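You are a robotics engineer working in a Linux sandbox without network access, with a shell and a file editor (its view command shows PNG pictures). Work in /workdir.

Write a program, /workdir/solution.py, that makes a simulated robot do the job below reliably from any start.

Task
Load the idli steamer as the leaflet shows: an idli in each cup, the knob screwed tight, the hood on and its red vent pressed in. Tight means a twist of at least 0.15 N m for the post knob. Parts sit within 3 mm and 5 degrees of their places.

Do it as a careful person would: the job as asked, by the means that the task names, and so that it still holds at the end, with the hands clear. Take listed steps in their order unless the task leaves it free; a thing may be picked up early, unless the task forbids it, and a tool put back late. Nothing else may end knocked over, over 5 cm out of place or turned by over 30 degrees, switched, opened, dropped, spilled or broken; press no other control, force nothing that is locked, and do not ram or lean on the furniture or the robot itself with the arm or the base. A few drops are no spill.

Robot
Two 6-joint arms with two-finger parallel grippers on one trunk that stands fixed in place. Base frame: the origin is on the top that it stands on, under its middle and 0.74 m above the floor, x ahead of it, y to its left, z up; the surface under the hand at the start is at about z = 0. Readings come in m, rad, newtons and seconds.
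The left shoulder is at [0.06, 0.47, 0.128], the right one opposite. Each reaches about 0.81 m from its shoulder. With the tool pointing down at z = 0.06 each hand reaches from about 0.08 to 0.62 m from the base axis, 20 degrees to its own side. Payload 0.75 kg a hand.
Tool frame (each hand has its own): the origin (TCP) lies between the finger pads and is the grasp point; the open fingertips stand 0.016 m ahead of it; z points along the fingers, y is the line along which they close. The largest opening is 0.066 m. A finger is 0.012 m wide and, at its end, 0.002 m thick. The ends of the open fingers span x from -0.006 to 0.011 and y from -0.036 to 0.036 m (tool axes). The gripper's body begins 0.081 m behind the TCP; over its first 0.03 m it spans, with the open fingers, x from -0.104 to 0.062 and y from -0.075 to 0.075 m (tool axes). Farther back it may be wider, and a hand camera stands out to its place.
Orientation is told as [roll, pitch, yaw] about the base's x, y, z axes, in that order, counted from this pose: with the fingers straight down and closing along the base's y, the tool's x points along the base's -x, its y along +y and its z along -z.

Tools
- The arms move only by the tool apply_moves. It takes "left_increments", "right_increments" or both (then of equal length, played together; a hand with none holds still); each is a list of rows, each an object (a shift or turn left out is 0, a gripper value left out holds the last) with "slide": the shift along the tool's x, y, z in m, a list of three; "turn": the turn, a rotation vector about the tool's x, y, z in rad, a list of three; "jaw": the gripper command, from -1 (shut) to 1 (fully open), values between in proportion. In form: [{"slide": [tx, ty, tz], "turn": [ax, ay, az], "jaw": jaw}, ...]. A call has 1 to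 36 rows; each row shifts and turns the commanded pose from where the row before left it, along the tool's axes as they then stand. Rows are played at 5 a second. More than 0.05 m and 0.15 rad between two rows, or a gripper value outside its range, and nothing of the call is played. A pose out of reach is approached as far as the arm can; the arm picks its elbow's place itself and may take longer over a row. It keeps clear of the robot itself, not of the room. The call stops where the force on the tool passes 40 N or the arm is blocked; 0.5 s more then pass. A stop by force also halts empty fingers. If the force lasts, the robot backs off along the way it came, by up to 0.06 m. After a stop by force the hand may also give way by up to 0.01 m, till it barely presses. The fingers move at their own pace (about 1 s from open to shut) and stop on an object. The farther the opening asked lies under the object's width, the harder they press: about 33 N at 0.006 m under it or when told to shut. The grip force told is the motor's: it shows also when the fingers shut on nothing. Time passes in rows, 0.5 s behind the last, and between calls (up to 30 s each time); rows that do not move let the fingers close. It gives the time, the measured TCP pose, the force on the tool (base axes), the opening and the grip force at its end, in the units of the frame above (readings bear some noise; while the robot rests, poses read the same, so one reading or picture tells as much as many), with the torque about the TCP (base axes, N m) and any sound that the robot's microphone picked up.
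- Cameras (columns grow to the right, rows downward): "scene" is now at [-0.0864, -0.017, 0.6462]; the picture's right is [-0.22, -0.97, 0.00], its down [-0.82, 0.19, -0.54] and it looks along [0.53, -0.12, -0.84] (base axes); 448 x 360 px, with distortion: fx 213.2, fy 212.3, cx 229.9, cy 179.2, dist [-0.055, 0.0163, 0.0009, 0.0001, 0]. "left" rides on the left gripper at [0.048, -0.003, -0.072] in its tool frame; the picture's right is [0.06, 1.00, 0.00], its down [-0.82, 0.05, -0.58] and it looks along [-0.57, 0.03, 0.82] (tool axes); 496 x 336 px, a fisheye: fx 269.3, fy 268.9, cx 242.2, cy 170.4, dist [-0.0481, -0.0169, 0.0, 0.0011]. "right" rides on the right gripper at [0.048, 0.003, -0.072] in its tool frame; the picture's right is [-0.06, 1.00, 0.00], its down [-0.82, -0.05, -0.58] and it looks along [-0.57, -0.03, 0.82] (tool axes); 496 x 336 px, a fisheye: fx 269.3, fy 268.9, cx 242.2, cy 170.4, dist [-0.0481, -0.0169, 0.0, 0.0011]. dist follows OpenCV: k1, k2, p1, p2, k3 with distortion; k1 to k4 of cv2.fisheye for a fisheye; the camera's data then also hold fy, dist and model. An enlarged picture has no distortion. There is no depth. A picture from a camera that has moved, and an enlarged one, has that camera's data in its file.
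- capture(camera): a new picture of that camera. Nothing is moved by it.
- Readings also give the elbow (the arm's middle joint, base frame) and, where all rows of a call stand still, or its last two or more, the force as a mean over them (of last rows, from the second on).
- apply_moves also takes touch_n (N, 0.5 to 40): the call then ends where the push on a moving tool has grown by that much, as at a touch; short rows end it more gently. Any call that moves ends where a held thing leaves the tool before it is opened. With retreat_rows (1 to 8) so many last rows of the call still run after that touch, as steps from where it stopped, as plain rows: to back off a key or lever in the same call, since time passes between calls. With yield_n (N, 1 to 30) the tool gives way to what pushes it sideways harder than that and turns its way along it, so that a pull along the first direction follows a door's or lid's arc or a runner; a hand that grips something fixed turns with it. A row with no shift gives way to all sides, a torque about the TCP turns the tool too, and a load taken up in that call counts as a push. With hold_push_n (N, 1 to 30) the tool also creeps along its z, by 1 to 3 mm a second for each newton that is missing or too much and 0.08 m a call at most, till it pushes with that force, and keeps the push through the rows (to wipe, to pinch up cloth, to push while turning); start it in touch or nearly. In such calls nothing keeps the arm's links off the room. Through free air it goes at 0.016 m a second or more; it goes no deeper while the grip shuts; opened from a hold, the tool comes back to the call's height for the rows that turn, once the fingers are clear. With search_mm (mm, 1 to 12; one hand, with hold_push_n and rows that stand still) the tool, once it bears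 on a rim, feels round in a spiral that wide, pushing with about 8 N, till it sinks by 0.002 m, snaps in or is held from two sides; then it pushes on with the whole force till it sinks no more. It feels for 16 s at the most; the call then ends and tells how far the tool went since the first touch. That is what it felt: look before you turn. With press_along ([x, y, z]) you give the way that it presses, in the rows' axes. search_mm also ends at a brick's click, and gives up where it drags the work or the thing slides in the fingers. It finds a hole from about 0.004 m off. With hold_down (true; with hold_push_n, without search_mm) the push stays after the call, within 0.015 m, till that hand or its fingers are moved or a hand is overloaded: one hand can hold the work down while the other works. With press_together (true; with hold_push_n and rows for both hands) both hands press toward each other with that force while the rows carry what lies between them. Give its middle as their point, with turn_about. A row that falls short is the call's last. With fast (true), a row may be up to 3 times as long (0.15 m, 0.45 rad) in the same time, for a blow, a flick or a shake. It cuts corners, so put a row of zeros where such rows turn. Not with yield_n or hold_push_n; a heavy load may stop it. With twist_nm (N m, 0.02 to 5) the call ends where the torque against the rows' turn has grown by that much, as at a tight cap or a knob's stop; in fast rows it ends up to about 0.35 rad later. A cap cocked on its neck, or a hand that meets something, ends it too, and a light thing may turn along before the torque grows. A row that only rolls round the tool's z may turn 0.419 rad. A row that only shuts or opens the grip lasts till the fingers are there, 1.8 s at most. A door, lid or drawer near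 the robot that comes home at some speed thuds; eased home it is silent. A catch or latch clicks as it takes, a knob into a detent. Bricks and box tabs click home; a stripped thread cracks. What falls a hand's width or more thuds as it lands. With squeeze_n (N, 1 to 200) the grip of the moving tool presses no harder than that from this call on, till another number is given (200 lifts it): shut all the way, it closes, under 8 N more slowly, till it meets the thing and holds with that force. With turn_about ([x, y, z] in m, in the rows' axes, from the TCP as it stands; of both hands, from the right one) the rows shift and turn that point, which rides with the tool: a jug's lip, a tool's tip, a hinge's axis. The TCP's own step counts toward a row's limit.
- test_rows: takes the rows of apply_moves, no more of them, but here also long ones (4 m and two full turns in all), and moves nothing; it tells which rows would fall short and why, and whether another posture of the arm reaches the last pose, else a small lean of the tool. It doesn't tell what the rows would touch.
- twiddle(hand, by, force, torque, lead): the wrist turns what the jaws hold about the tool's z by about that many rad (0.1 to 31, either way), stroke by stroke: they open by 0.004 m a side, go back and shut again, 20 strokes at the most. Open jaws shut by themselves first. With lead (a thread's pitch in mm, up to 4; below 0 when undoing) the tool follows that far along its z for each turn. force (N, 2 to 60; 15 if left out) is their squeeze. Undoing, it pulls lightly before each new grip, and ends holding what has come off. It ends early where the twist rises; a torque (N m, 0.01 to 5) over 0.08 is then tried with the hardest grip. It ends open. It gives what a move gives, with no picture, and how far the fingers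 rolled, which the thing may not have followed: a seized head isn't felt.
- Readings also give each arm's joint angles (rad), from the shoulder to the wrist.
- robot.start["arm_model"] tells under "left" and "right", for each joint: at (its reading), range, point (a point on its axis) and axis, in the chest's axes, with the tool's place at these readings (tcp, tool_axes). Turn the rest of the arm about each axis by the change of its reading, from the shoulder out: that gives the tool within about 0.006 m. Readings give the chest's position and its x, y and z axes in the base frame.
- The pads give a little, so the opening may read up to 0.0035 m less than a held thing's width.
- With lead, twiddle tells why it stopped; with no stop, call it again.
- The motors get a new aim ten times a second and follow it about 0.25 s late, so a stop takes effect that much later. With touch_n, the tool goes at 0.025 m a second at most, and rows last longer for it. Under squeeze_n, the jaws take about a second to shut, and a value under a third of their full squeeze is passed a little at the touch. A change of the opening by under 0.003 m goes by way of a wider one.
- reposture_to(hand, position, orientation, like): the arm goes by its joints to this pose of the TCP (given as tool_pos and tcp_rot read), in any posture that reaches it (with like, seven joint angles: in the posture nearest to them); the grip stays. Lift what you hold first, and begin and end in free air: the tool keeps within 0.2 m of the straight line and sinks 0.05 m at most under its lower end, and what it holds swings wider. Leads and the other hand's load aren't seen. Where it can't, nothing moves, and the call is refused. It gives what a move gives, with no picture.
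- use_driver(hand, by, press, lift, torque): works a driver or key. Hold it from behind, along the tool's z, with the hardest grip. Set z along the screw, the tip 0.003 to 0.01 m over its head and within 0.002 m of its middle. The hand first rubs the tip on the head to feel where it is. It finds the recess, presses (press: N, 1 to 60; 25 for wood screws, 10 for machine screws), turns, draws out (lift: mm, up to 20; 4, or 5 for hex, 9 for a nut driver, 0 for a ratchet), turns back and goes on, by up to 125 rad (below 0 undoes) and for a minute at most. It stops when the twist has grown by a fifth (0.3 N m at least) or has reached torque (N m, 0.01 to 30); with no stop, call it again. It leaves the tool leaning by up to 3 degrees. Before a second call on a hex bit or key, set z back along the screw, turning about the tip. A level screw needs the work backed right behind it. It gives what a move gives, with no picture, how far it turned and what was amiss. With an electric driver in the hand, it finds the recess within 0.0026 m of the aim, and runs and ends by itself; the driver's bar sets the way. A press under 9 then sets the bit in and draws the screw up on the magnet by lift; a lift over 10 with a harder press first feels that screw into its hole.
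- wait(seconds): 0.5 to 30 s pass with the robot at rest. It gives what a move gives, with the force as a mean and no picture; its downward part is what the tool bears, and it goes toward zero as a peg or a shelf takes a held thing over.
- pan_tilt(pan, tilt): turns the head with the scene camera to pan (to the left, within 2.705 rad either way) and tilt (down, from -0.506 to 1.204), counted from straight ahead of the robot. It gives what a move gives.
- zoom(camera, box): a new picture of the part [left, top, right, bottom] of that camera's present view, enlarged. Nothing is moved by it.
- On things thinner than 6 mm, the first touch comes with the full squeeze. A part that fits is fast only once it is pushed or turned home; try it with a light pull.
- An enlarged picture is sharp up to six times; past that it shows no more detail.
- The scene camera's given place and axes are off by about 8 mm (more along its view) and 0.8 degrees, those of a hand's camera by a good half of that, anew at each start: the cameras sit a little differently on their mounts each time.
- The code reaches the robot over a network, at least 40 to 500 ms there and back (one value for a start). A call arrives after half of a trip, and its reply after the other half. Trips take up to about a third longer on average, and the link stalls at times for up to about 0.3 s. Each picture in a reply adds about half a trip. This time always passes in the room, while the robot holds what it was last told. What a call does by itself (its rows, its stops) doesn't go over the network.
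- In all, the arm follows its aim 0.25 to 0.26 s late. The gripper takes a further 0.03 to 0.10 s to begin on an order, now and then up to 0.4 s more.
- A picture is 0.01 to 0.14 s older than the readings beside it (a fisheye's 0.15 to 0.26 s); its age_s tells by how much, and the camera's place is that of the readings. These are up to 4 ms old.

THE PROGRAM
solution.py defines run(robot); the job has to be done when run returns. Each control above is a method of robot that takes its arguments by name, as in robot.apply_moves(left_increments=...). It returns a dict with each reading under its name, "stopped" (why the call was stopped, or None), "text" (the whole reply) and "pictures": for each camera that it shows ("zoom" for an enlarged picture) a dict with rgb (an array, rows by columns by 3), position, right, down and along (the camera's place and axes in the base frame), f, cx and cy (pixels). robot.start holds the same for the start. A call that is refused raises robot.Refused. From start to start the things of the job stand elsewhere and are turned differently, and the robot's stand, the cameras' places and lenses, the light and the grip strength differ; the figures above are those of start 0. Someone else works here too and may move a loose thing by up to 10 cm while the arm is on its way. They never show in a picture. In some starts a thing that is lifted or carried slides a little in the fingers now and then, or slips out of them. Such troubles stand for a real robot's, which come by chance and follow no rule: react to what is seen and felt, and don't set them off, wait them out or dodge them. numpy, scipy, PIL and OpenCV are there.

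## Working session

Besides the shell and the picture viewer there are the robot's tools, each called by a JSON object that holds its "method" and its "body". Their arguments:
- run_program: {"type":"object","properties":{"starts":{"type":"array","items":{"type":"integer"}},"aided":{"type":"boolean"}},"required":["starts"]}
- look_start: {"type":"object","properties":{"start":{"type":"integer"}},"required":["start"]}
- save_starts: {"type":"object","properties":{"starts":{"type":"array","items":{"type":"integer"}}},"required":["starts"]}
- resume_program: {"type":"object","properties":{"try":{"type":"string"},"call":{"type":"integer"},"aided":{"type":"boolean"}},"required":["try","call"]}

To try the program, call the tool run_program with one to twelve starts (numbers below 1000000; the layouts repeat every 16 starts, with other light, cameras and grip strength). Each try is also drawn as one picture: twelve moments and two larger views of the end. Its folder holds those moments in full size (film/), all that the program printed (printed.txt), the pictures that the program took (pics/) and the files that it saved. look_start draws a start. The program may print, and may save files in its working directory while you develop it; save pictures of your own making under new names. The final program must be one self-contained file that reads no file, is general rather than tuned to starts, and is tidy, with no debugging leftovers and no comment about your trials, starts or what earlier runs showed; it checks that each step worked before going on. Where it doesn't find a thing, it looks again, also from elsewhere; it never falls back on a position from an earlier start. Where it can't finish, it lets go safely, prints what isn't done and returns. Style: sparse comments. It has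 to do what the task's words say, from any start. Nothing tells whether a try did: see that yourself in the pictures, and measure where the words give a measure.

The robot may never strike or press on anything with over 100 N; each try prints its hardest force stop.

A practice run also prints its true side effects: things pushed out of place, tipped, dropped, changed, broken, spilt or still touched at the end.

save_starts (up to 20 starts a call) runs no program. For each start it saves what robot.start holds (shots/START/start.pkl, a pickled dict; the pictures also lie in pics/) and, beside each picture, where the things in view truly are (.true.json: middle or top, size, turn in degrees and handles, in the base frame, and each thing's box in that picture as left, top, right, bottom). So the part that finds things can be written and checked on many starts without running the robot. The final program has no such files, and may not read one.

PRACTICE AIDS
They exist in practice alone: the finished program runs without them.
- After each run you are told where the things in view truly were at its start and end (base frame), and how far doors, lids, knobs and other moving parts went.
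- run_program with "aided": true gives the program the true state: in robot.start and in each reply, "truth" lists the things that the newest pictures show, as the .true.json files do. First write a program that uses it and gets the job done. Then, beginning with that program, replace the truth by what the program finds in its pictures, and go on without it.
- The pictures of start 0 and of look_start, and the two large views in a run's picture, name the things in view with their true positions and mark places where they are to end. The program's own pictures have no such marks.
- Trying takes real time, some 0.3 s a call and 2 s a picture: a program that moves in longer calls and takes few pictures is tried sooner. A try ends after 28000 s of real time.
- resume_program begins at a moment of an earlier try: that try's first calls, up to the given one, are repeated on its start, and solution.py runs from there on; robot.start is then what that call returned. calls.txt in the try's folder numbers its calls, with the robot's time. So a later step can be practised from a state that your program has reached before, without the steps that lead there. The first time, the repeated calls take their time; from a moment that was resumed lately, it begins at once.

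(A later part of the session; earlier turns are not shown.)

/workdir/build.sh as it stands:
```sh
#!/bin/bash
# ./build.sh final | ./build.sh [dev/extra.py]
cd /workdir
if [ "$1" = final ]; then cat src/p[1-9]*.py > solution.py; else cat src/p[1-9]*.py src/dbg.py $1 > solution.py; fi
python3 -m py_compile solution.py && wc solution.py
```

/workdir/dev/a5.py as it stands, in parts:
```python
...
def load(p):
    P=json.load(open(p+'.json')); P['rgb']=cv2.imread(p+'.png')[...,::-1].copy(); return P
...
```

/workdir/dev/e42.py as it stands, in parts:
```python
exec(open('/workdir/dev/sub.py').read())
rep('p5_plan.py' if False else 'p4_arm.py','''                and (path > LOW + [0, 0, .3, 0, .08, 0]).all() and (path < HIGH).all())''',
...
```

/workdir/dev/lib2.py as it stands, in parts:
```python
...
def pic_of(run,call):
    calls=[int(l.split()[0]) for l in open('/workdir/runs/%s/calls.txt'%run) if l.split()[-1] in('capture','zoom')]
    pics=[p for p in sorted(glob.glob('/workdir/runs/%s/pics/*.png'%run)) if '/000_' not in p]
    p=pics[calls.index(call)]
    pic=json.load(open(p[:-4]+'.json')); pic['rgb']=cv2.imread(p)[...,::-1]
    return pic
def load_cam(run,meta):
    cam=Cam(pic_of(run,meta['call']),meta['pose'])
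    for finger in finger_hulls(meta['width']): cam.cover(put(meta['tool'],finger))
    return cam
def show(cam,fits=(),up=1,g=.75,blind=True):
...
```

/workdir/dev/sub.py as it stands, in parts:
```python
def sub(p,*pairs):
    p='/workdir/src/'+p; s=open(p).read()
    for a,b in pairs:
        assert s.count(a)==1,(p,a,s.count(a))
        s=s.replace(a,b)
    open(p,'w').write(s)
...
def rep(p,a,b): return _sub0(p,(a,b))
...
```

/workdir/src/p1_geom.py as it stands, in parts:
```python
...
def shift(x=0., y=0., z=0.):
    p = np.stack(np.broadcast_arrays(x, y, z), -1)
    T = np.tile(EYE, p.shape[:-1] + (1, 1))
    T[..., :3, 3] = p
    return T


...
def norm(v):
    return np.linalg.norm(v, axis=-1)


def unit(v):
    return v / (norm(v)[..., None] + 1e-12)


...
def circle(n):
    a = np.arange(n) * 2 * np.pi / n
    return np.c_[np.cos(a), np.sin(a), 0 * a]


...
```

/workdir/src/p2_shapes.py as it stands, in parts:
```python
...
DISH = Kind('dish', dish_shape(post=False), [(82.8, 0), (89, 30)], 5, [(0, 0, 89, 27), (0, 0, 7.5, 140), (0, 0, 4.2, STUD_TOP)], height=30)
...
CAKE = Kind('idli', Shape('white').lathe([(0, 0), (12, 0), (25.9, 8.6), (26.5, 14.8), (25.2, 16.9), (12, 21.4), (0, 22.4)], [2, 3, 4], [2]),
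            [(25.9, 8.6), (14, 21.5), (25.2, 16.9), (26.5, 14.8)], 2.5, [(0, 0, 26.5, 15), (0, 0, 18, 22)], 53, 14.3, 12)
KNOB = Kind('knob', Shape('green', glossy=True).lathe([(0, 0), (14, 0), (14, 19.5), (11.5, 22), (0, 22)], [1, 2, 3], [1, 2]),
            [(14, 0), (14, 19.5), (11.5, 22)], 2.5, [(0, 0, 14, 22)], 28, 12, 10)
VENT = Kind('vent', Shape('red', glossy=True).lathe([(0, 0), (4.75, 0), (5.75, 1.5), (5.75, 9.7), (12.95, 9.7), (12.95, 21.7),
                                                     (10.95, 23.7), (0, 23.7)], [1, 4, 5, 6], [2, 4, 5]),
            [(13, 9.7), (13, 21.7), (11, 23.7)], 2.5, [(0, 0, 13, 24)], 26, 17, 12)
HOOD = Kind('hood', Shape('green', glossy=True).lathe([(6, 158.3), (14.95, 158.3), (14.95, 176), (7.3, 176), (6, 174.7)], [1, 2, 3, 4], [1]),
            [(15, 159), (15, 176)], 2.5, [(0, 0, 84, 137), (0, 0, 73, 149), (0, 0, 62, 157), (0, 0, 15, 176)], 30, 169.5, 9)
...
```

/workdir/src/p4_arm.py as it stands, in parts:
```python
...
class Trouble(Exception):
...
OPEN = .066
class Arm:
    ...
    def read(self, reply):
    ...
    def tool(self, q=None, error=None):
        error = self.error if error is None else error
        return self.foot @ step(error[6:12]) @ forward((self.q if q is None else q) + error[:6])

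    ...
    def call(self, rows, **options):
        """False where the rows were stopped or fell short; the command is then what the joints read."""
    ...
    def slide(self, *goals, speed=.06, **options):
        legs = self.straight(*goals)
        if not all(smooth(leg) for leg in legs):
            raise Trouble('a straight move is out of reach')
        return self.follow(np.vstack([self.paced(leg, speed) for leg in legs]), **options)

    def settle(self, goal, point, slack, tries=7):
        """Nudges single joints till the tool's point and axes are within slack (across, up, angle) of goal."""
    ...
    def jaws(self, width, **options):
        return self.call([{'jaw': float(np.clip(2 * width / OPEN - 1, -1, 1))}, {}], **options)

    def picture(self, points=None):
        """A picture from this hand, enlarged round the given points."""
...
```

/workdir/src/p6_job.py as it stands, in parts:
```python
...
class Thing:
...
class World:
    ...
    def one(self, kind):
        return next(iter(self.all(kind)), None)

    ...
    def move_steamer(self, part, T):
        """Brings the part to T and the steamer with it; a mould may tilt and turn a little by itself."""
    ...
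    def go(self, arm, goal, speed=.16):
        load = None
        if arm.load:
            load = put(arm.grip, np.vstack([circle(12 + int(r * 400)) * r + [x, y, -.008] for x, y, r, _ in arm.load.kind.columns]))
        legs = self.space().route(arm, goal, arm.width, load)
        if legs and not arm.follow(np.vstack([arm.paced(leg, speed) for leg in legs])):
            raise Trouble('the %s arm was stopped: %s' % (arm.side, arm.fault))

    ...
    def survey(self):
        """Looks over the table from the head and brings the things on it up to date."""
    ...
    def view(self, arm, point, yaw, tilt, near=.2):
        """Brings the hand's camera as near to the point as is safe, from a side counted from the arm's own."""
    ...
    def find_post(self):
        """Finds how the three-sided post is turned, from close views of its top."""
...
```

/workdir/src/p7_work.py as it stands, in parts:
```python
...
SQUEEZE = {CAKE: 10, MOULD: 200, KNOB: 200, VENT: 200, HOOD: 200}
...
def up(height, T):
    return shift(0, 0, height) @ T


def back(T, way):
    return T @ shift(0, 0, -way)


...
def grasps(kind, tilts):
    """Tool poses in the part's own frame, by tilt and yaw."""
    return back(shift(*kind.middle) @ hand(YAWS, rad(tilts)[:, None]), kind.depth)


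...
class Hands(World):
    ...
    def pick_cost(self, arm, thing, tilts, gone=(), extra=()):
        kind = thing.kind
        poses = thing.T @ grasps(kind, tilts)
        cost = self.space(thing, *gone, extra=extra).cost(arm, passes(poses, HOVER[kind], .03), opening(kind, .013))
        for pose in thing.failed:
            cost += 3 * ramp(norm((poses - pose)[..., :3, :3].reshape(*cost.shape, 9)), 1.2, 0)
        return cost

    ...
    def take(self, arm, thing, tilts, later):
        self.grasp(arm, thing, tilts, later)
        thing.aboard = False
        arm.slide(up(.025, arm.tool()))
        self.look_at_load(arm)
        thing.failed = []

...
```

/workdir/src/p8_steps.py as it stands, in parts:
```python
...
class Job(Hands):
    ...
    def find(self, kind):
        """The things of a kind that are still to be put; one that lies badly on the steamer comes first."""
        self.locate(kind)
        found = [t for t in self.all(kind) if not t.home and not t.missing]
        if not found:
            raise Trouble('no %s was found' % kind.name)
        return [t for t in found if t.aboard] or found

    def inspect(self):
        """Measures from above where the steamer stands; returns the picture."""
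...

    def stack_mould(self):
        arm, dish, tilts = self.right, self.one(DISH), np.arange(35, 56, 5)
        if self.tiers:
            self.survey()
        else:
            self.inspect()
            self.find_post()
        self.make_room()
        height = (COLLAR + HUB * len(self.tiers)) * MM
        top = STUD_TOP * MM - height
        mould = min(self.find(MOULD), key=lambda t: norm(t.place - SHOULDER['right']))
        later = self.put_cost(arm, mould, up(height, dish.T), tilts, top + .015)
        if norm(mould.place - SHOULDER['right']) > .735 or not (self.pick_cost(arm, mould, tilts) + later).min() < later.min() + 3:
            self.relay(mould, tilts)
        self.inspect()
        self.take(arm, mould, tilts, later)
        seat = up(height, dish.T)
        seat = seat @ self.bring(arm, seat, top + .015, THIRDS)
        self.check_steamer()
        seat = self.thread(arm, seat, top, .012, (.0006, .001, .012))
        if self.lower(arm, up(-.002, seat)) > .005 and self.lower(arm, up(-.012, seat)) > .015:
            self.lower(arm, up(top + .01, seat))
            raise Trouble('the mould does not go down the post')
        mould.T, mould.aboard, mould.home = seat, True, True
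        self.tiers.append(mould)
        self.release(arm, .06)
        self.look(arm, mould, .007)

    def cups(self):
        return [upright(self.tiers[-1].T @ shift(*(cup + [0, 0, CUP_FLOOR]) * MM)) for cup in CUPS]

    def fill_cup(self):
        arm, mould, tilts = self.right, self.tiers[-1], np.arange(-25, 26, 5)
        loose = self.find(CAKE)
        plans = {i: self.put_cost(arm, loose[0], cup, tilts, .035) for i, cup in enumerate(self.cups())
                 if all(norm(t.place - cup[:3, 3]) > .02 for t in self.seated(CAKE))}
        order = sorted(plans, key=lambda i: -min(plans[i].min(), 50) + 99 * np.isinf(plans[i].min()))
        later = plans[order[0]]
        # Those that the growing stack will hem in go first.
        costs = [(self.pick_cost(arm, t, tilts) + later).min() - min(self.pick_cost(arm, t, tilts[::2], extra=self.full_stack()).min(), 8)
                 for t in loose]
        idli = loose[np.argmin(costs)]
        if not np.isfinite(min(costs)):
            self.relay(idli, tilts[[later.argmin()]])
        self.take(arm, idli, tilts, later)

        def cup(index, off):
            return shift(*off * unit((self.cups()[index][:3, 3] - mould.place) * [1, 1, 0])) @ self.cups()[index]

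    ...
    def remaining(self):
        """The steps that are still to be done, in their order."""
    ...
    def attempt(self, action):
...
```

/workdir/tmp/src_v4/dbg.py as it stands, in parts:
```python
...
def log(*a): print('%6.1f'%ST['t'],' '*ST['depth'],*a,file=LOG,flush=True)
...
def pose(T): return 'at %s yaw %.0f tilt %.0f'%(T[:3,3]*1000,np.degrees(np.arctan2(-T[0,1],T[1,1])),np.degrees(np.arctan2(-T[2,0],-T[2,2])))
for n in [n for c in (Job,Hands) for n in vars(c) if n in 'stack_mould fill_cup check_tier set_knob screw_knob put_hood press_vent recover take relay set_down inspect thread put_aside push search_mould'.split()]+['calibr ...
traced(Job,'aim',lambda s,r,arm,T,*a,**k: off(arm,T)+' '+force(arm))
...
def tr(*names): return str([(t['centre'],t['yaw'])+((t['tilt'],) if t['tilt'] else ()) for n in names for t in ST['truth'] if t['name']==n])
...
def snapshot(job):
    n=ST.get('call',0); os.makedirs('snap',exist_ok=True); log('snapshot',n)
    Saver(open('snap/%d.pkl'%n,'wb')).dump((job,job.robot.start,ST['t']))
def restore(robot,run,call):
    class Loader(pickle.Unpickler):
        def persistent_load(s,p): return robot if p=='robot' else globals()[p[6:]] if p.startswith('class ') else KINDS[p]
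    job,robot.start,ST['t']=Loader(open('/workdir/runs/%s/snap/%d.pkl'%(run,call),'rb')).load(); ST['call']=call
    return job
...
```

```bash
cd /workdir && cp -r src tmp/src_v5 && cat dev/sub.py && python3 - <<'E'
exec(open('/workdir/dev/sub.py').read())
f='src/p8_steps.py'
sub(f,('''    def stack_mould(self):
        arm, dish, tilts = self.right, self.one(DISH), np.arange(35, 56, 5)
        if self.tiers:
            self.survey()
        else:
            self.inspect()
            self.find_post()
''','''    def draw_steamer(self):
        """Carries the steamer a little way off by its post if the hood leaves the hand no room at the cups."""
        arm, dish, hood, tilts = self.right, self.one(DISH), self.one(HOOD), np.arange(35, 56, 5)
        if not hood or len(self.tiers) > 2 or norm(hood.place - dish.place) > .195:
            return
        self.inspect()
        places = dish.place + .03 * circle(24)
        vacant = self.vacant(places, .092, *[t for t in self.things if t.aboard])
        way = shift(*places[(norm(places - hood.place) + .015 * vacant).argmax()] - dish.place)
        stud = up(.152 - KNOB.middle[2], dish.T)        # it is gripped as a knob would be that sat there
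        cost = sum(self.pick_cost(arm, Thing(KNOB, T), tilts, [dish]) for T in (stud, way @ stud))
        if not np.isfinite(cost).any():
            raise Trouble('there is no room to grasp the post')
        G = stud @ grasps(KNOB, tilts)[np.unravel_index(cost.argmin(), cost.shape)]
        self.go(arm, back(G, .05))
        arm.jaws(.04)
        arm.slide(G)
        arm.settle(G, [0, 0, KNOB.depth], (.001, .001, .025))
        arm.jaws(0, squeeze_n=SQUEEZE[KNOB])
        if arm.width > .004:
            arm.slide(up(.005, G), up(.005, way @ G), way @ G, speed=.03, free=False)
            self.move_steamer(dish, way @ dish.T)
        arm.jaws(.04)
        arm.slide(back(arm.tool(), .05))
        self.survey()

    def stack_mould(self):
        arm, dish, tilts = self.right, self.one(DISH), np.arange(35, 56, 5)
        if self.tiers:
            self.survey()
        else:
            self.inspect()
            self.draw_steamer()
            self.find_post()
'''),
('''        loose = self.find(CAKE)
        plans =''','''        self.draw_steamer()
        loose = self.find(CAKE)
        plans ='''),
('''        later = plans[order[0]]
''','''        later = plans[order[0]]
        if not np.isfinite(later).any():
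            raise Trouble('there is no room at the cups')
'''))
E
grep -n "snapshot\|^.\{7\}>" runs/022_start139/dbg.txt | head -20; grep -n "steamer \[" runs/022_start139/dbg.txt | head -3
```

```text
def sub(p,*pairs):
    p='/workdir/src/'+p; s=open(p).read()
    for a,b in pairs:
        assert s.count(a)==1,(p,a,s.count(a))
        s=s.replace(a,b)
    open(p,'w').write(s)
def redef(p,head,text):
    """Replaces the def that starts with head (up to the next def/class of the same or less depth)."""
    import re
    p='/workdir/src/'+p; s=open(p).read(); assert s.count(head)==1,(head,s.count(head))
    i=s.index(head); ind=len(head)-len(head.lstrip(' ')); m=re.search(r'\n\n+(?= {0,%d}\S)'%ind,re.sub(r'(?s)""".*?"""',lambda m:'x'*len(m.group(0)),s[i:]))
    j=i+m.start() if m else len(s.rstrip('\n'))
    open(p,'w').write(s[:i]+text.strip('\n')+s[j:])
def rep(p,a,b): return _sub0(p,(a,b))
_sub0=sub
1:   0.0  snapshot 0
23:  81.5  snapshot 44
70: 147.4  snapshot 79
86: 173.5  snapshot 97
102: 201.9  snapshot 117
122: 228.4  snapshot 130
127: 236.9  snapshot 139
143: 265.7  snapshot 154
147: 268.1  snapshot 162
162: 292.0  snapshot 176
167: 299.9  snapshot 185
178: 318.9  snapshot 194
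182: 320.0  snapshot 195
187: 327.5  snapshot 204
196: 344.8  snapshot 213
207: 359.1  snapshot 227
215: 375.9  snapshot 235
226: 389.7  snapshot 249
237: 408.1  snapshot 258
241: 409.2  snapshot 259
29:  87.7     steamer [ 373.9 -110.2    0.4] yaw 29.1 top askew [] true [([0.379, -0.114, 0.079], -90.0)] []
38: 110.7     steamer [ 374.9 -111.4    0.5] yaw 30.7 top askew [] true [([0.379, -0.114, 0.079], -90.0)] []Traceback (most recent call last):
  File "<stdin>", line 3, in <module>
  File "<string>", line 2, in sub
FileNotFoundError: [Errno 2] No such file or directory: '/workdir/src/src/p8_steps.py'
```

```bash
cd /workdir && python3 - <<'E'
exec(open('/workdir/dev/sub.py').read())
f='p8_steps.py'
sub(f,('''    def stack_mould(self):
        arm, dish, tilts = self.right, self.one(DISH), np.arange(35, 56, 5)
        if self.tiers:
            self.survey()
        else:
            self.inspect()
            self.find_post()
''','''    def draw_steamer(self):
        """Carries the steamer a little way off by its post if the hood leaves the hand no room at the cups."""
        arm, dish, hood, tilts = self.right, self.one(DISH), self.one(HOOD), np.arange(35, 56, 5)
        if not hood or len(self.tiers) > 2 or norm(hood.place - dish.place) > .195:
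            return
        self.inspect()
        places = dish.place + .03 * circle(24)
        vacant = self.vacant(places, .092, *[t for t in self.things if t.aboard])
        way = shift(*places[(norm(places - hood.place) + .015 * vacant).argmax()] - dish.place)
        stud = up(.152 - KNOB.middle[2], dish.T)        # it is gripped as a knob would be that sat there
        cost = sum(self.pick_cost(arm, Thing(KNOB, T), tilts, [dish]) for T in (stud, way @ stud))
        if not np.isfinite(cost).any():
            raise Trouble('there is no room to grasp the post')
        G = stud @ grasps(KNOB, tilts)[np.unravel_index(cost.argmin(), cost.shape)]
        self.go(arm, back(G, .05))
        arm.jaws(.04)
        arm.slide(G)
        arm.settle(G, [0, 0, KNOB.depth], (.001, .001, .025))
        arm.jaws(0, squeeze_n=SQUEEZE[KNOB])
        if arm.width > .004:
            arm.slide(up(.005, G), up(.005, way @ G), way @ G, speed=.03, free=False)
            self.move_steamer(dish, way @ dish.T)
        arm.jaws(.04)
        arm.slide(back(arm.tool(), .05))
        self.survey()

    def stack_mould(self):
        arm, dish, tilts = self.right, self.one(DISH), np.arange(35, 56, 5)
        if self.tiers:
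            self.survey()
        else:
            self.inspect()
            self.draw_steamer()
            self.find_post()
'''),
('''        loose = self.find(CAKE)
        plans =''','''        self.draw_steamer()
        loose = self.find(CAKE)
        plans ='''),
('''        later = plans[order[0]]
''','''        later = plans[order[0]]
        if not np.isfinite(later).any():
            raise Trouble('there is no room at the cups')
'''))
rep('dbg.py',"push search_mould'","push search_mould'")
E
ls dev/x*.py | tail -3; tail -20 dev/$(ls -t dev | grep '^x' | head -1)
cat > dev/x30.py <<'E'

def DEV(robot):
    job=restore(robot,'022_start139',44)
    log('hood',job.one(HOOD).place*1000,'dish',job.one(DISH).place*1000)
    for n in range(5):
        if not job.attempt(job.remaining()[0]): job.attempt(job.recover)
        log('TRUE',tr('steamer dish','steamer hood'))
E
./build.sh dev/x30.py; grep -n "" runs/022_start139/calls.txt | sed -n 42,46p
```

```text
dev/x4.py
dev/x5.py
dev/x6.py

def DEV(robot):
    job=Job(robot); job.calibrate(); dish=job.one(DISH); arm=job.right; out=[]
    log('post',np.degrees(heading(dish.T)),tr('steamer dish'))
    for yaw,tilt in ((0,-16),(0,5),(-40,20),(40,20),(0,40),(-60,0),(60,0)):
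        if job.view(arm,dish.place+[0,0,.135],yaw,tilt,.13):
            cam=arm.picture(put(dish.T,np.vstack([circle(8)*.014+[0,0,z] for z in (.115,.162)])))
            out.append((yaw,tilt,cam.meta))
    pickle.dump((out,dish.T,[t.T for t in job.all(MOULD)],ST['truth']),open('post.pkl','wb'))
 1910 12012 98023 solution.py
42:42 81.8 s zoom
43:43 81.9 s zoom
44:44 82.0 s zoom
45:45 87.7 s apply_moves
46:46 87.7 s zoom
```

{"method": "resume_program", "body": {"try": "022_start139", "call": 44, "aided": true}}

```text
start 139: the program ran to its end; ended at 305 s after 138 calls; force stops 0; side effects: none; picture: runs/023_start139/film.png
truly, at the start (base frame, m): steamer dish middle [0.325, -0.11, 0.079], turned -90.0 degrees; idli mould middle [0.229, 0.06, 0.021], turned -90.0 degrees; idli middle [0.186, -0.261, 0.016], turned 13.0 degrees; idli middle [0.084, -0.07, 0.011], turned -174.0 degrees; idli middle [0.005, -0.291, 0.011], turned -5.0 degrees; idli mould middle [0.25, 0.217, 0.021], turned -55.0 degrees; idli middle [0.456, -0.487, 0.011], turned 38.0 degrees; idli middle [0.208, -0.341, 0.015], turned 95.0 degrees; idli middle [0.1, -0.324, 0.011], turned -4.0 degrees; idli mould middle [0.423, 0.237, 0.021], turned -82.0 degrees; idli middle [0.286, -0.363, 0.015], turned 116.0 degrees; idli middle [0.469, -0.261, 0.011], turned -154.0 degrees; idli middle [0.271, -0.45, 0.015], turned -3.0 degrees; steamer hood middle [0.46, 0.05, 0.088], turned -90.0 degrees; post knob middle [0.164, -0.048, 0.011], turned 5.0 degrees; steam vent middle [0.093, -0.233, 0.012], turned 23.0 degrees
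truly, at the end (base frame, m): steamer dish middle [0.37, -0.136, 0.079], turned -85.0 degrees; idli mould middle [0.364, -0.136, 0.041], turned -85.0 degrees; idli middle [0.326, -0.139, 0.034], turned -122.0 degrees; idli middle [0.084, -0.07, 0.011], turned -174.0 degrees; idli middle [0.005, -0.291, 0.011], turned -5.0 degrees; idli mould middle [0.25, 0.217, 0.021], turned -55.0 degrees; idli middle [0.456, -0.487, 0.011], turned 38.0 degrees; idli middle [0.211, -0.341, 0.015], turned 94.0 degrees; idli middle [0.394, -0.171, 0.034], turned -91.0 degrees; idli mould middle [0.423, 0.237, 0.021], turned -82.0 degrees; idli middle [0.289, -0.364, 0.015], turned 115.0 degrees; idli middle [0.388, -0.097, 0.034], turned 97.0 degrees; idli middle [0.273, -0.45, 0.015], turned -4.0 degrees; steamer hood middle [0.46, 0.05, 0.088], turned -90.0 degrees; post knob middle [0.164, -0.048, 0.011], turned 5.0 degrees; steam vent middle [0.093, -0.233, 0.012], turned 23.0 degrees
fill cup: no room to put the idli down
```

```bash
cd /workdir && cut -c1-200 runs/023_start139/dbg.txt | head -120
```

```text
  81.5  hood [455.3  54.7   0. ] dish [ 375.  -111.2    0. ]
  81.5  snapshot 44
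  81.5  > stack_mould
  81.5   > inspect
  86.0    go right at [ 369.6 -117.4  199.3] yaw 49 tilt -5 off [ 1.1 -0.6 -3.4]
  86.0    f001_sight green share 0.94/0.93 n 290 at [ 373.6 -110.1   -0.4] moved [-1.4  1.2 -0.4] lean 0.1 turned 0.0
  86.0    f002_sight green share 0.94/0.93 n 290 at [ 373.6 -110.1   -0.4] moved [-0.  -0.1 -0. ] lean 0.1 turned 0.0
  86.0     steamer [ 373.6 -110.    -0.4] yaw 29.1 top askew [] true [([0.379, -0.114, 0.079], -90.0)] []
  86.0   > inspect
  87.0    go right at [ 368.2 -116.2  199.2] yaw 49 tilt -5 off [ 1.   1.2 -5.8]
  87.0    f003_sight green share 0.94/0.92 n 290 at [ 373.8 -109.9   -1.1] moved [ 0.2  0.1 -0.7] lean 0.1 turned 0.0
  87.0    f004_sight green share 0.94/0.93 n 290 at [ 373.8 -109.9   -1.1] moved [-0.   0.1 -0. ] lean 0.1 turned 0.0
  87.0     steamer [ 373.8 -110.    -1.1] yaw 29.1 top askew [] true [([0.379, -0.114, 0.079], -90.0)] []
  90.4   go right at [ 349.1 -133.9  200.1] yaw 44 tilt 35 off [-0.9 -3.5  1. ]
 104.6   > survey
 108.2    go right at [ 300. -470.  300.] yaw -0 tilt -0 off [0.6 2.8 3.9]
 108.2      detect dish 1 of 1 [(array([ 365.7, -133.2]), np.float64(0.92))]
 114.0   go right at [ 363.8 -130.4  187.7] yaw 48 tilt 5 off [ 0.3 -0.2 -2.7]
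 118.9   go right at [ 352.2 -136.9  187.8] yaw 8 tilt 20 off [ 1.1  0.6 -3.3]
 124.0   go right at [ 342.3 -154.4  182.3] yaw 48 tilt 40 off [-0.4 -1.1  2.5]
 128.9   go right at [ 358.6 -142.7  187.8] yaw 88 tilt 20 off [-0.3  0.2  0.7]
 128.9   > inspect
 134.0    go right at [ 353.2 -142.2  199.2] yaw 48 tilt -5 off [-0.   1.2  0.2]
 134.0    f005_sight green share 0.99/0.97 n 273 at [ 365.  -133.3    0.5] moved [6.2 2.7 1.6] lean 0.1 turned -0.0
 134.0    f006_sight green share 0.98/0.96 n 273 at [ 365.  -133.3    0.5] moved [-0. -0.  0.] lean 0.1 turned -0.0
 134.0     steamer [ 365.1 -133.2    0.5] yaw 35.5 top askew [] true [([0.369, -0.136, 0.079], -85.0)] []
 134.0   > take right mould[229.  63.   0.]  
 138.1    go right at [235.8  10.9 105.5] yaw 98 tilt 35 off [ 3.4 -2.  -1.4]
 138.1    f007_sight orange share 0.97/0.95 n 188 at [229.5  63.5   0.7] moved [-0.3 -0.2  0.7] lean 0.1 turned -0.2
 147.2     f008_look_at_load orange share 0.85/0.85 n 110 at [229.7  61.   17.3] moved [ 0.1 -1.5 -0.3] lean 0.8 turned -0.2
 147.2     f009_look_at_load orange share 0.85/0.85 n 110 at [229.7  61.   17.3] moved [ 0.1 -1.5 -0.3] lean 0.8 turned -0.2
 147.2     f010_look_at_load orange share 0.85/0.85 n 110 at [229.7  61.   17.3] moved [ 0.6 -4.9  4.7] lean 0.8 turned -0.2
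 147.2     f011_look_at_load orange share 0.85/0.85 n 110 at [229.7  61.   17.3] moved [-0.3  1.8 -5.2] lean 0.8 turned -0.2
 147.2     f012_look_at_load orange share 0.82/0.82 n 108 at [229.7  61.   17.2] moved [-0.5  3.4  3.1] lean 0.8 turned -0.2
 147.2     f013_look_at_load orange share 0.85/0.85 n 110 at [229.7  61.   17.3] moved [ 0.8 -6.4 -3.7] lean 0.8 turned -0.2
 147.2    look_at_load slid 1.8 middle in tool [2.9 0.1 4.8] rot [-35.4  -0.2] F [ 1.1  0.3 -4. ] w 27.3
 153.0   go right at [ 365.3 -133.6  208.7] yaw 103 tilt 35 off [-1.2  3.  11.1]
 153.0    f014_look_at_load orange share 0.76/0.76 n 110 at [ 364.5 -129.2  183.2] moved [ 0. -0. -0.] lean 1.9 turned -0.0
 153.0    f015_look_at_load orange share 0.75/0.75 n 110 at [ 364.5 -129.2  183.2] moved [ 0. -0. -0.] lean 1.9 turned -0.0
 153.0    f016_look_at_load orange share 0.75/0.75 n 110 at [ 364.5 -129.2  183.2] moved [ 0.8 -3.5  4.8] lean 1.9 turned -0.0
 153.0    f017_look_at_load orange share 0.75/0.75 n 110 at [ 364.5 -129.2  183.2] moved [-0.7  3.5 -4.8] lean 1.9 turned -0.0
 153.0    f018_look_at_load orange share 0.55/0.55 n 110 at [ 365.2 -130.8  182.9] moved [-0.5  3.   3.2] lean 3.7 turned -0.8
 153.0    f019_look_at_load orange share 0.75/0.75 n 110 at [ 364.5 -129.2  183.2] moved [ 1.2 -4.7 -3.6] lean 1.9 turned -0.0
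 153.0    f020_look_at_load orange share 0.75/0.75 n 110 at [ 364.5 -129.2  183.2] moved [ 1.5 -7.   9.6] lean 1.8 turned -0.0
 153.0    f021_look_at_load orange share 0.75/0.75 n 110 at [ 364.5 -129.2  183.2] moved [-1.1  4.6 -0.7] lean 1.8 turned -0.0
 153.0    f022_look_at_load orange share 0.72/0.71 n 109 at [ 364.8 -129.7  183. ] moved [ 1.5 -5.1 -0.3] lean 3.5 turned 0.3
 153.0    f023_look_at_load orange share 0.75/0.75 n 110 at [ 364.5 -129.2  183.2] moved [-2.1  9.  -2.1] lean 1.8 turned 0.0
 153.0    f024_look_at_load orange share 0.53/0.53 n 108 at [ 365.2 -130.8  182.6] moved [  3.1 -10.9  -1.3] lean 4.7 turned -1.0
 153.0    f025_look_at_load orange share 0.37/0.28 n 123 at [ 366.  -135.3  182.4] moved [-1.6  7.1 -5. ] lean 21.5 turned 0.1
 153.0    f026_look_at_load orange share 0.43/0.43 n 108 at [ 365.1 -130.4  182.3] moved [  4.  -14.9  -3.1] lean 5.4 turned -0.7
 153.0    f027_look_at_load orange share 0.29/0.15 n 139 at [ 367.1 -142.4  183.8] moved [-1.3  3.8 -6.3] lean 30.8 turned 0.2
 153.0    f028_look_at_load orange share 0.31/0.23 n 121 at [ 362.  -119.8  182.2] moved [ 2.1 -8.5 -5.2] lean 28.5 turned -0.3
 153.0    f029_look_at_load orange share 0.00/0.00 n 9 at [ 369.4 -150.7  194.5] moved [-0.  0.  0.] lean 44.6 turned -0.0
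 153.0    f030_look_at_load orange share 0.27/0.20 n 128 at [ 360.8 -116.2  186.2] moved [ 2.1 -9.8 -5. ] lean 40.5 turned -0.1
 153.0   look_at_load slid 0.1 middle in tool [3.  0.1 4.8] rot [-35.3  -0.2] F [0.3 0.9 0.8] w 27.3
 153.0   > thread right [ 365.1 -133.2   20.3]   
 156.8      f031_look_at_load orange share 0.80/0.80 n 110 at [ 364.6 -133.1  160. ] moved [-0.  0. -0.] lean 0.3 turned -0.0
 156.8      f032_look_at_load orange share 0.80/0.80 n 110 at [ 364.6 -133.1  160. ] moved [-0.  0. -0.] lean 0.3 turned -0.0
 156.8      f033_look_at_load orange share 0.80/0.80 n 110 at [ 364.6 -133.1  160. ] moved [ 0.7 -3.4  4.9] lean 0.3 turned -0.0
 156.8      f034_look_at_load orange share 0.80/0.80 n 110 at [ 364.6 -133.1  160. ] moved [-0.8  3.4 -4.9] lean 0.3 turned -0.0
 156.8      f035_look_at_load orange share 0.61/0.61 n 108 at [ 365.1 -134.   159.8] moved [-0.7  3.9  3.3] lean 2.7 turned 0.0
 156.8      f036_look_at_load orange share 0.80/0.80 n 110 at [ 364.6 -133.1  160. ] moved [ 1.1 -4.7 -3.5] lean 0.3 turned -0.0
 156.8      f037_look_at_load orange share 0.80/0.80 n 110 at [ 364.6 -133.1  160. ] moved [ 1.5 -6.8  9.8] lean 0.3 turned -0.0
 156.8      f038_look_at_load orange share 0.80/0.80 n 110 at [ 364.6 -133.1  160. ] moved [-1.1  4.6 -0.8] lean 0.3 turned -0.0
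 156.8      f039_look_at_load orange share 0.80/0.80 n 110 at [ 364.6 -133.1  160. ] moved [ 1.1 -4.6  0.1] lean 0.3 turned -0.1
 156.8      f040_look_at_load orange share 0.80/0.80 n 110 at [ 364.6 -133.1  160. ] moved [-2.1  9.  -2.3] lean 0.3 turned -0.0
 156.8      f041_look_at_load orange share 0.51/0.51 n 109 at [ 365.2 -134.1  159.7] moved [  2.7 -10.2  -0.8] lean 3.5 turned -0.0
 156.8      f042_look_at_load orange share 0.32/0.25 n 124 at [ 366.1 -140.4  159.9] moved [-1.5  5.9 -4.6] lean 22.9 turned 0.1
 156.8      f043_look_at_load orange share 0.47/0.46 n 107 at [ 365.3 -134.2  159.6] moved [  3.9 -14.8  -2.3] lean 4.8 turned 0.2
 156.8      f044_look_at_load orange share 0.36/0.26 n 130 at [ 366.5 -142.2  160.1] moved [-2.   7.8 -7.2] lean 27.8 turned 0.1
 156.8      f045_look_at_load orange share 0.33/0.23 n 121 at [ 362.1 -123.   159.4] moved [ 1.7 -7.8 -4.4] lean 29.7 turned 0.5
 156.8      f046_look_at_load orange share 0.00/0.00 n 10 at [ 369.5 -154.4  171.8] moved [ 0.  0. -0.] lean 45.7 turned -0.0
 156.8      f047_look_at_load orange share 0.31/0.22 n 127 at [ 361.2 -120.5  162.3] moved [  2.  -10.5  -5.2] lean 38.1 turned 0.1
 156.8     look_at_load slid 0.1 middle in tool [3.  0.1 4.8] rot [-35.3  -0.2] F [2.2 1.3 0.9] w 27.3
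 156.8    aim off [-0.5  0.1  0.3] [ 0.2 -0.2 -0.1] F [2.2 1.3 0.9] w 27.3
 159.9    lower to 145.1 off [-0.3  0.4  0.2] [-0.   0.1 -0. ] F [ 0.1 -0.7  1.3] w 27.3
 164.5   lower to 18.3 off [0.3 0.8 2.4] [ 0.3  0.1 -0.3] F [-3.3 -2.1  6.7] w 27.3
 168.4   f048_sight orange share 0.98/0.98 n 162 at [ 365.2 -132.4   22.3] moved [0.2 0.8 2. ] lean 0.2 turned -0.1
 168.4  TRUE [([0.37, -0.136, 0.079], -85.0), ([0.46, 0.05, 0.088], -90.0)]
 168.4  snapshot 93
 168.4  > fill_cup
 168.4   > take right idli[ 467. -258.    0.]  
 174.7    go right at [ 457.  -262.6   75.4] yaw 24 tilt 10 off [-0.7  0.6  3.2]
 174.7    f049_sight white share 1.00/1.00 n 87 at [ 464.8 -258.     1.2] moved [0.2 0.7 1.2] lean 0.6 turned 0.0
 182.8     f050_look_at_load white share 1.00/0.96 n 67 at [ 463.4 -259.    21.5] moved [-0.3  0.1  0.6] lean 1.5 turned -0.0
 182.8    look_at_load slid 1.2 middle in tool [-0.7  0.2 10.7] rot [-11.1  -0.2] F [ 0.   0.3 -2.4] w 51.7
 191.8   go right at [385.1 -85.2  84.7] yaw -84 tilt 11 off [-1.8  1.6  1.8]
 191.8    f051_look_at_load white share 0.99/0.99 n 67 at [384.  -86.4  61.8] moved [-0.  -0.1 -0. ] lean 0.3 turned 0.0
 191.8   look_at_load slid 0.1 middle in tool [-0.8  0.2 10.8] rot [-11.  -0.] F [0.2 1.7 1.1] w 51.7
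 191.8   f052_sight orange share 0.91/0.91 n 112 at [ 365.5 -132.1   21. ] moved [ 0.2  0.3 -1.3] lean 0.1 turned 0.1
 201.2     f053_look_at_load white share 1.00/1.00 n 67 at [383.8 -93.6  25.3] moved [0. 0. 0.] lean 1.6 turned -0.0
 201.2    look_at_load slid 0.1 middle in tool [-0.8  0.2 10.8] rot [-11.   -0.2] F [-2.3 -1.4 -1. ] w 51.7
 201.2   aim off [ 0.4 -1.  -0.6] [ 0.9  1.3 -0.5] F [-2.3 -1.4 -1. ] w 51.7
 204.4   f054_sight orange share 0.97/0.97 n 153 at [ 365.1 -132.1   22.1] moved [-0.3 -0.   1.1] lean 0.4 turned -0.3
 204.4   f055_sight white share 0.99/0.99 n 87 at [383.7 -94.2  24.4] moved [ 0.7 -1.1  0. ] lean 0.2 turned -0.0
 204.4  TRUE [([0.37, -0.136, 0.079], -85.0), ([0.46, 0.05, 0.088], -90.0)]
 204.4  snapshot 118
 204.4  > fill_cup
 204.4   > take right idli[ 186. -262.    0.]  
 213.2    go right at [ 199.  -238.7   70.5] yaw 61 tilt -25 off [ 0.6 -0.9  1.3]
 213.2    f056_sight white share 0.96/0.96 n 79 at [ 182.1 -258.     1.5] moved [-0.3 -0.7  1.5] lean 0.8 turned 0.0
 223.1     f057_look_at_load white share 0.80/0.76 n 60 at [ 181.5 -256.3   28.9] moved [0.4 1.8 4.2] lean 1.1 turned -0.0
 223.1     f058_look_at_load white share 0.98/0.97 n 59 at [ 181.3 -256.2   29.7] moved [0.2 1.8 5. ] lean 1.9 turned 0.0
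 223.1     f059_look_at_load white share 0.98/0.97 n 58 at [ 181.2 -256.2   29.8] moved [-0.1 -0.   0.1] lean 3.0 turned -0.0
 223.1    look_at_load slid 6.5 middle in tool [0.9 0.5 6.4] rot [22.9 -1.3] F [-0.2 -0.2 -3.7] w 51.5
 223.1   !! TROUBLE no room to put the idli down
 223.1  snapshot 128
 223.1  > recover
 224.3   > put_aside right
 224.3    > set_down right [120. 137.   0.]
 229.5     go right at [122.1 134.4  49.9] yaw -45 tilt -23 off [-0.9 -1.3 -1.5]
 229.5      f060_look_at_load white share 0.98/0.98 n 62 at [116.8 137.8  24.1] moved [-2.4  2.  -4.4] lean 1.7 turned 0.0
 229.5      f061_look_at_load white share 0.98/0.98 n 62 at [116.9 137.7  24. ] moved [ 0.1 -0.1 -0. ] lean 2.3 turned 0.0
 229.5     look_at_load slid 6.4 middle in tool [ 2.5  0.3 11.9] rot [24.8 -1.5] F [0.1 0.7 1. ] w 51.5
 231.6     lower to -2.0 off [0.5 1.4 1.4] [ 0.   0.3 -0.1] F [0.6 1.2 8.9] w 51.5
 236.1   > survey
 241.9    go right at [ 300. -470.  300.] yaw -0 tilt -0 off [-4.   3.5  8. ]
 241.9      detect dish 1 of 1 [(array([ 366.4, -133. ]), np.float64(0.92))]
 241.9  TRUE [([0.37, -0.136, 0.079], -85.0), ([0.46, 0.05, 0.088], -90.0)]
 241.9  snapshot 142
```

```bash
cd /workdir && python3 view.py 3 440 1 runs/023_start139/fits/f05{6,7,8,9}* runs/023_start139/fits/f06{0,1}* && cat dev/slid.py
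```

```text
"""slid.py run...: slides of loads in the fingers, by kind."""
import re,sys,collections
n=collections.Counter(); big=collections.defaultdict(list)
for run in sys.argv[1:]:
    kind=None; first=False
    for l in open('/workdir/runs/%s/dbg.txt'%run):
        m=re.search(r'> take (\w+) (\w+)',l)
        if m: kind=m[2]; first=True; n[kind]+=1
        m=re.search(r'look_at_load slid ([\d.]+)',l)
        if m:
            if float(m[1])>(4 if first else 2): big[kind].append('%s@%s:%s%s'%(run[-3:],l.split()[0],m[1],'F'*first))
            first=False
        if 'held thing left' in l and '##' in l: big[kind].append('%s@%s:OUT'%(run[-3:],l.split()[0]))
for k in n: print(k,n[k],' '.join(big[k]))
```

View /workdir/tmp/v.png

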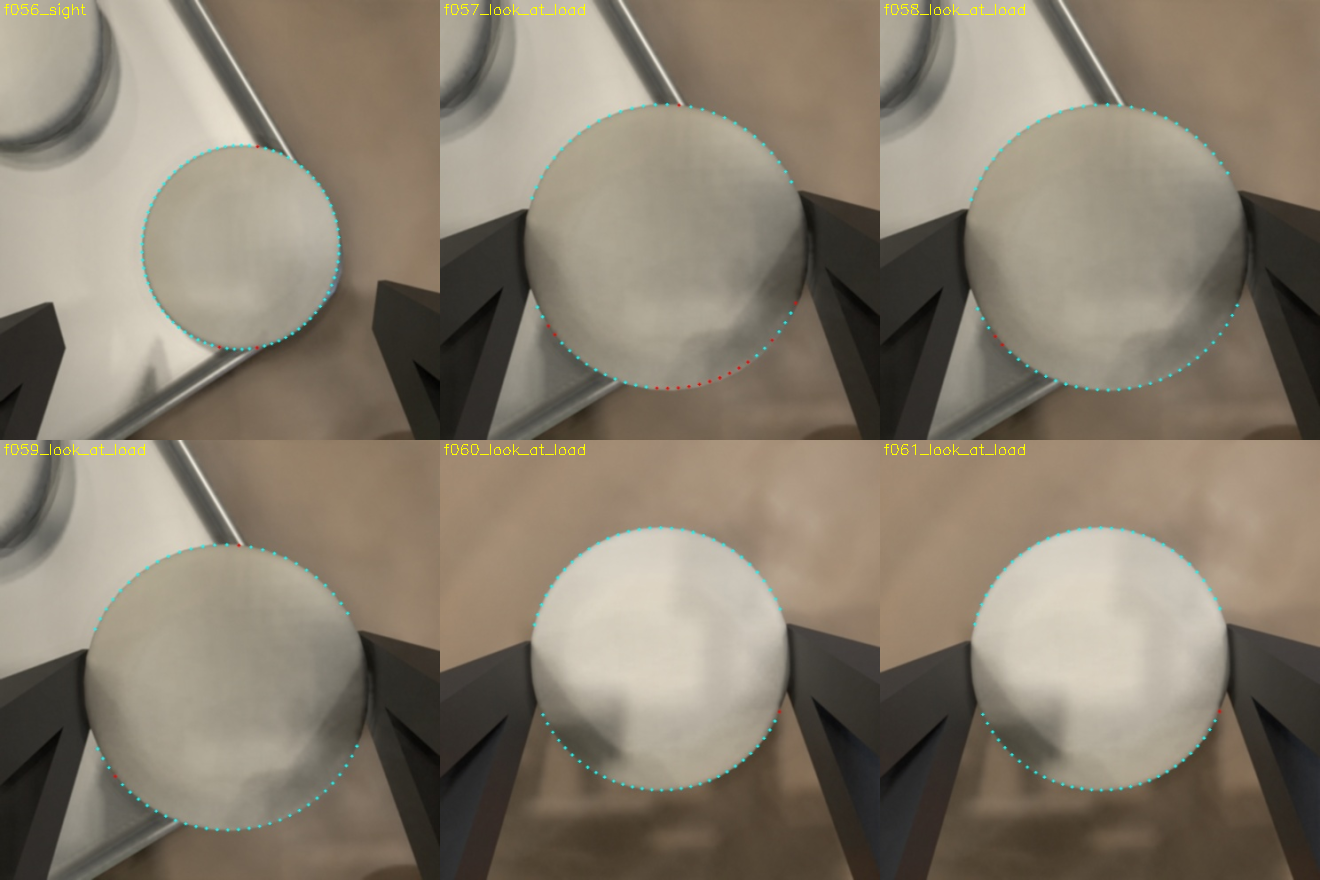

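```bash
cd /workdir && cat > dev/x31.py <<'E'

def fall(job,kind,name,height,pace):
    arm=job.right; thing=job.one(kind); tilts=np.arange(0,31,10) if kind is VENT else np.zeros(1)
    job.take(arm,thing,tilts,0)
    T=arm.tool(); way=unit((np.array([.17,-.12,0])-T[:3,3])*[1,1,0])
    arm.slide(up(height-.025,T)); T=arm.tool(); d=(T[:3,:3].T@(way*pace+[0,0,.004])).tolist()
    arm.call([{'slide':d,'jaw':-1},{'slide':d,'jaw':2*(kind.width+.003)/OPEN-1}]+[{'slide':d}]*3+[{}]*4)
    arm.command=arm.q.copy(); arm.load=None; thing.missing=True
    arm.jaws(OPEN); job.survey()
    t=[t for t in ST['truth'] if t['name']==name]
    log('FELL',name,height,pace,t and (t[0]['centre'],t[0]['tilt']),'seen',thing.missing,thing.place*1000)
    return t and t[0]['tilt']<10 and not thing.missing
def DEV(robot):
    job=restore(robot,'022_start139',44); out=[]
    for kind,name in ((VENT,'steam vent'),(KNOB,'post knob')):
        for height,pace in ((.03,0),(.04,.004),(.05,.008),(.07,.004),(.06,.015),(.1,.01)):
            if not fall(job,kind,name,height,pace): break
    snapshot(job)
    for name in ('steam vent','post knob'):
        for t in [t for t in ST['truth'] if t['name']==name]:
            for yaw,tilt in ((0,0),(60,20),(-60,20)):
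                if job.view(job.right,np.array(t['centre']),yaw,tilt,.14):
                    cam=job.right.picture(t['centre']+.035*np.vstack([np.eye(3),-np.eye(3)])); out.append((name,t,cam.meta))
    pickle.dump(out,open('fell.pkl','wb'))
E
./build.sh dev/x31.py
```

```text
 1927 12081 99185 solution.py
```

{"method": "resume_program", "body": {"try": "022_start139", "call": 44, "aided": true}}

```text
start 139: the program ran to its end; ended at 183 s after 68 calls; force stops 0; side effects: none; picture: runs/024_start139/film.png
truly, at the start (base frame, m): steamer dish middle [0.325, -0.11, 0.079], turned -90.0 degrees; idli mould middle [0.229, 0.06, 0.021], turned -90.0 degrees; idli middle [0.186, -0.261, 0.016], turned 13.0 degrees; idli middle [0.084, -0.07, 0.011], turned -174.0 degrees; idli middle [0.005, -0.291, 0.011], turned -5.0 degrees; idli mould middle [0.25, 0.217, 0.021], turned -55.0 degrees; idli middle [0.456, -0.487, 0.011], turned 38.0 degrees; idli middle [0.208, -0.341, 0.015], turned 95.0 degrees; idli middle [0.1, -0.324, 0.011], turned -4.0 degrees; idli mould middle [0.423, 0.237, 0.021], turned -82.0 degrees; idli middle [0.286, -0.363, 0.015], turned 116.0 degrees; idli middle [0.469, -0.261, 0.011], turned -154.0 degrees; idli middle [0.271, -0.45, 0.015], turned -3.0 degrees; steamer hood middle [0.46, 0.05, 0.088], turned -90.0 degrees; post knob middle [0.164, -0.048, 0.011], turned 5.0 degrees; steam vent middle [0.093, -0.233, 0.012], turned 23.0 degrees
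truly, at the end (base frame, m): steamer dish middle [0.379, -0.114, 0.079], turned -90.0 degrees; idli mould middle [0.229, 0.06, 0.021], turned -90.0 degrees; idli middle [0.186, -0.261, 0.016], turned 13.0 degrees; idli middle [0.084, -0.07, 0.011], turned -174.0 degrees; idli middle [0.005, -0.291, 0.011], turned -5.0 degrees; idli mould middle [0.25, 0.217, 0.021], turned -55.0 degrees; idli middle [0.456, -0.487, 0.011], turned 38.0 degrees; idli middle [0.208, -0.341, 0.015], turned 95.0 degrees; idli middle [0.1, -0.324, 0.011], turned -4.0 degrees; idli mould middle [0.423, 0.237, 0.021], turned -82.0 degrees; idli middle [0.286, -0.363, 0.015], turned 116.0 degrees; idli middle [0.469, -0.261, 0.011], turned -154.0 degrees; idli middle [0.271, -0.45, 0.015], turned -3.0 degrees; steamer hood middle [0.46, 0.05, 0.088], turned -90.0 degrees; post knob middle [0.175, -0.112, 0.011], turned 15.0 degrees; steam vent middle [0.112, -0.234, 0.013], turned 96.0 degrees
```

```bash
cd /workdir && grep -E "FELL|!!|##|detect (vent|knob)|Trace|Error" runs/024_start139/dbg.txt | cut -c1-220
```

```text
 102.7  FELL steam vent 0.03 0 ([0.112, -0.234, 0.013], 90) seen False [ 108.9 -230.4    0. ]
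 128.3  FELL post knob 0.03 0 ([0.163, -0.056, 0.011], 0) seen False [158.3 -53.1   0. ]
 154.5  FELL post knob 0.04 0.004 ([0.175, -0.112, 0.011], 180) seen False [ 172.4 -110.5    0. ]
```

```bash
cd /workdir && cat > dev/j31.py <<'E'
exec(open('/workdir/dev/lib2.py').read())
run='024_start139'
out=pickle.load(open('/workdir/runs/%s/fell.pkl'%run,'rb'))
for i,(name,t,meta) in enumerate(out):
    print(name,t); cv2.imwrite('/workdir/tmp/fell%d.png'%i,show(load_cam(run,meta)))
E
python3 dev/j31.py && python3 view.py 3 440 1 tmp/fell?.png
```

```text
steam vent {'name': 'steam vent', 'centre': [0.112, -0.234, 0.013], 'size': [0.026, 0.026, 0.024], 'yaw': 96.0, 'tilt': 90, 'foot_top_z': [-0.003, 0.029]}Traceback (most recent call last):
  File "/workdir/dev/j31.py", line 5, in <module>
    print(name,t); cv2.imwrite('/workdir/tmp/fell%d.png'%i,show(load_cam(run,meta)))
                                                                ~~~~~~~~^^^^^^^^^^
  File "<string>", line 22, in load_cam
  File "<string>", line 18, in pic_of
IndexError: list index out of range
```

```bash
cd /workdir && ls runs/024_start139/pics | grep png | tail -12 | tr '\n' ' '; ls runs/024_start139/pics | grep -c png; head -3 runs/024_start139/calls.txt; tail -3 runs/024_start139/calls.txt; grep -cE "zoom|capture" runs/024_start139/calls.txt
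```

```text
118_zoom.png 119_zoom.png 120_zoom.png 121_zoom.png 122_zoom.png 123_zoom.png 125_zoom.png 128_zoom.png 130_zoom.png 133_zoom.png 135_zoom.png 137_zoom.png 31
1 1.6 s apply_moves
2 5.7 s apply_moves
3 6.9 s pan_tilt
110 177.7 s zoom
111 183.1 s apply_moves
112 183.1 s zoom
56
```

```bash
cd /workdir && sed -i "s/p=pics\[calls.index(call)\]/p=pics[calls.index(call)-len(calls)]/" dev/lib2.py && python3 dev/j31.py && python3 view.py 3 440 1 tmp/fell?.png
```

```text
steam vent {'name': 'steam vent', 'centre': [0.112, -0.234, 0.013], 'size': [0.026, 0.026, 0.024], 'yaw': 96.0, 'tilt': 90, 'foot_top_z': [-0.003, 0.029]}
steam vent {'name': 'steam vent', 'centre': [0.112, -0.234, 0.013], 'size': [0.026, 0.026, 0.024], 'yaw': 96.0, 'tilt': 90, 'foot_top_z': [-0.003, 0.029]}
steam vent {'name': 'steam vent', 'centre': [0.112, -0.234, 0.013], 'size': [0.026, 0.026, 0.024], 'yaw': 96.0, 'tilt': 90, 'foot_top_z': [-0.003, 0.029]}
post knob {'name': 'post knob', 'centre': [0.175, -0.112, 0.011], 'size': [0.029, 0.028, 0.022], 'yaw': 15.0, 'tilt': 180, 'foot_top_z': [0.0, 0.022]}
post knob {'name': 'post knob', 'centre': [0.175, -0.112, 0.011], 'size': [0.029, 0.028, 0.022], 'yaw': 15.0, 'tilt': 180, 'foot_top_z': [0.0, 0.022]}
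post knob {'name': 'post knob', 'centre': [0.175, -0.112, 0.011], 'size': [0.029, 0.028, 0.022], 'yaw': 15.0, 'tilt': 180, 'foot_top_z': [0.0, 0.022]}
```

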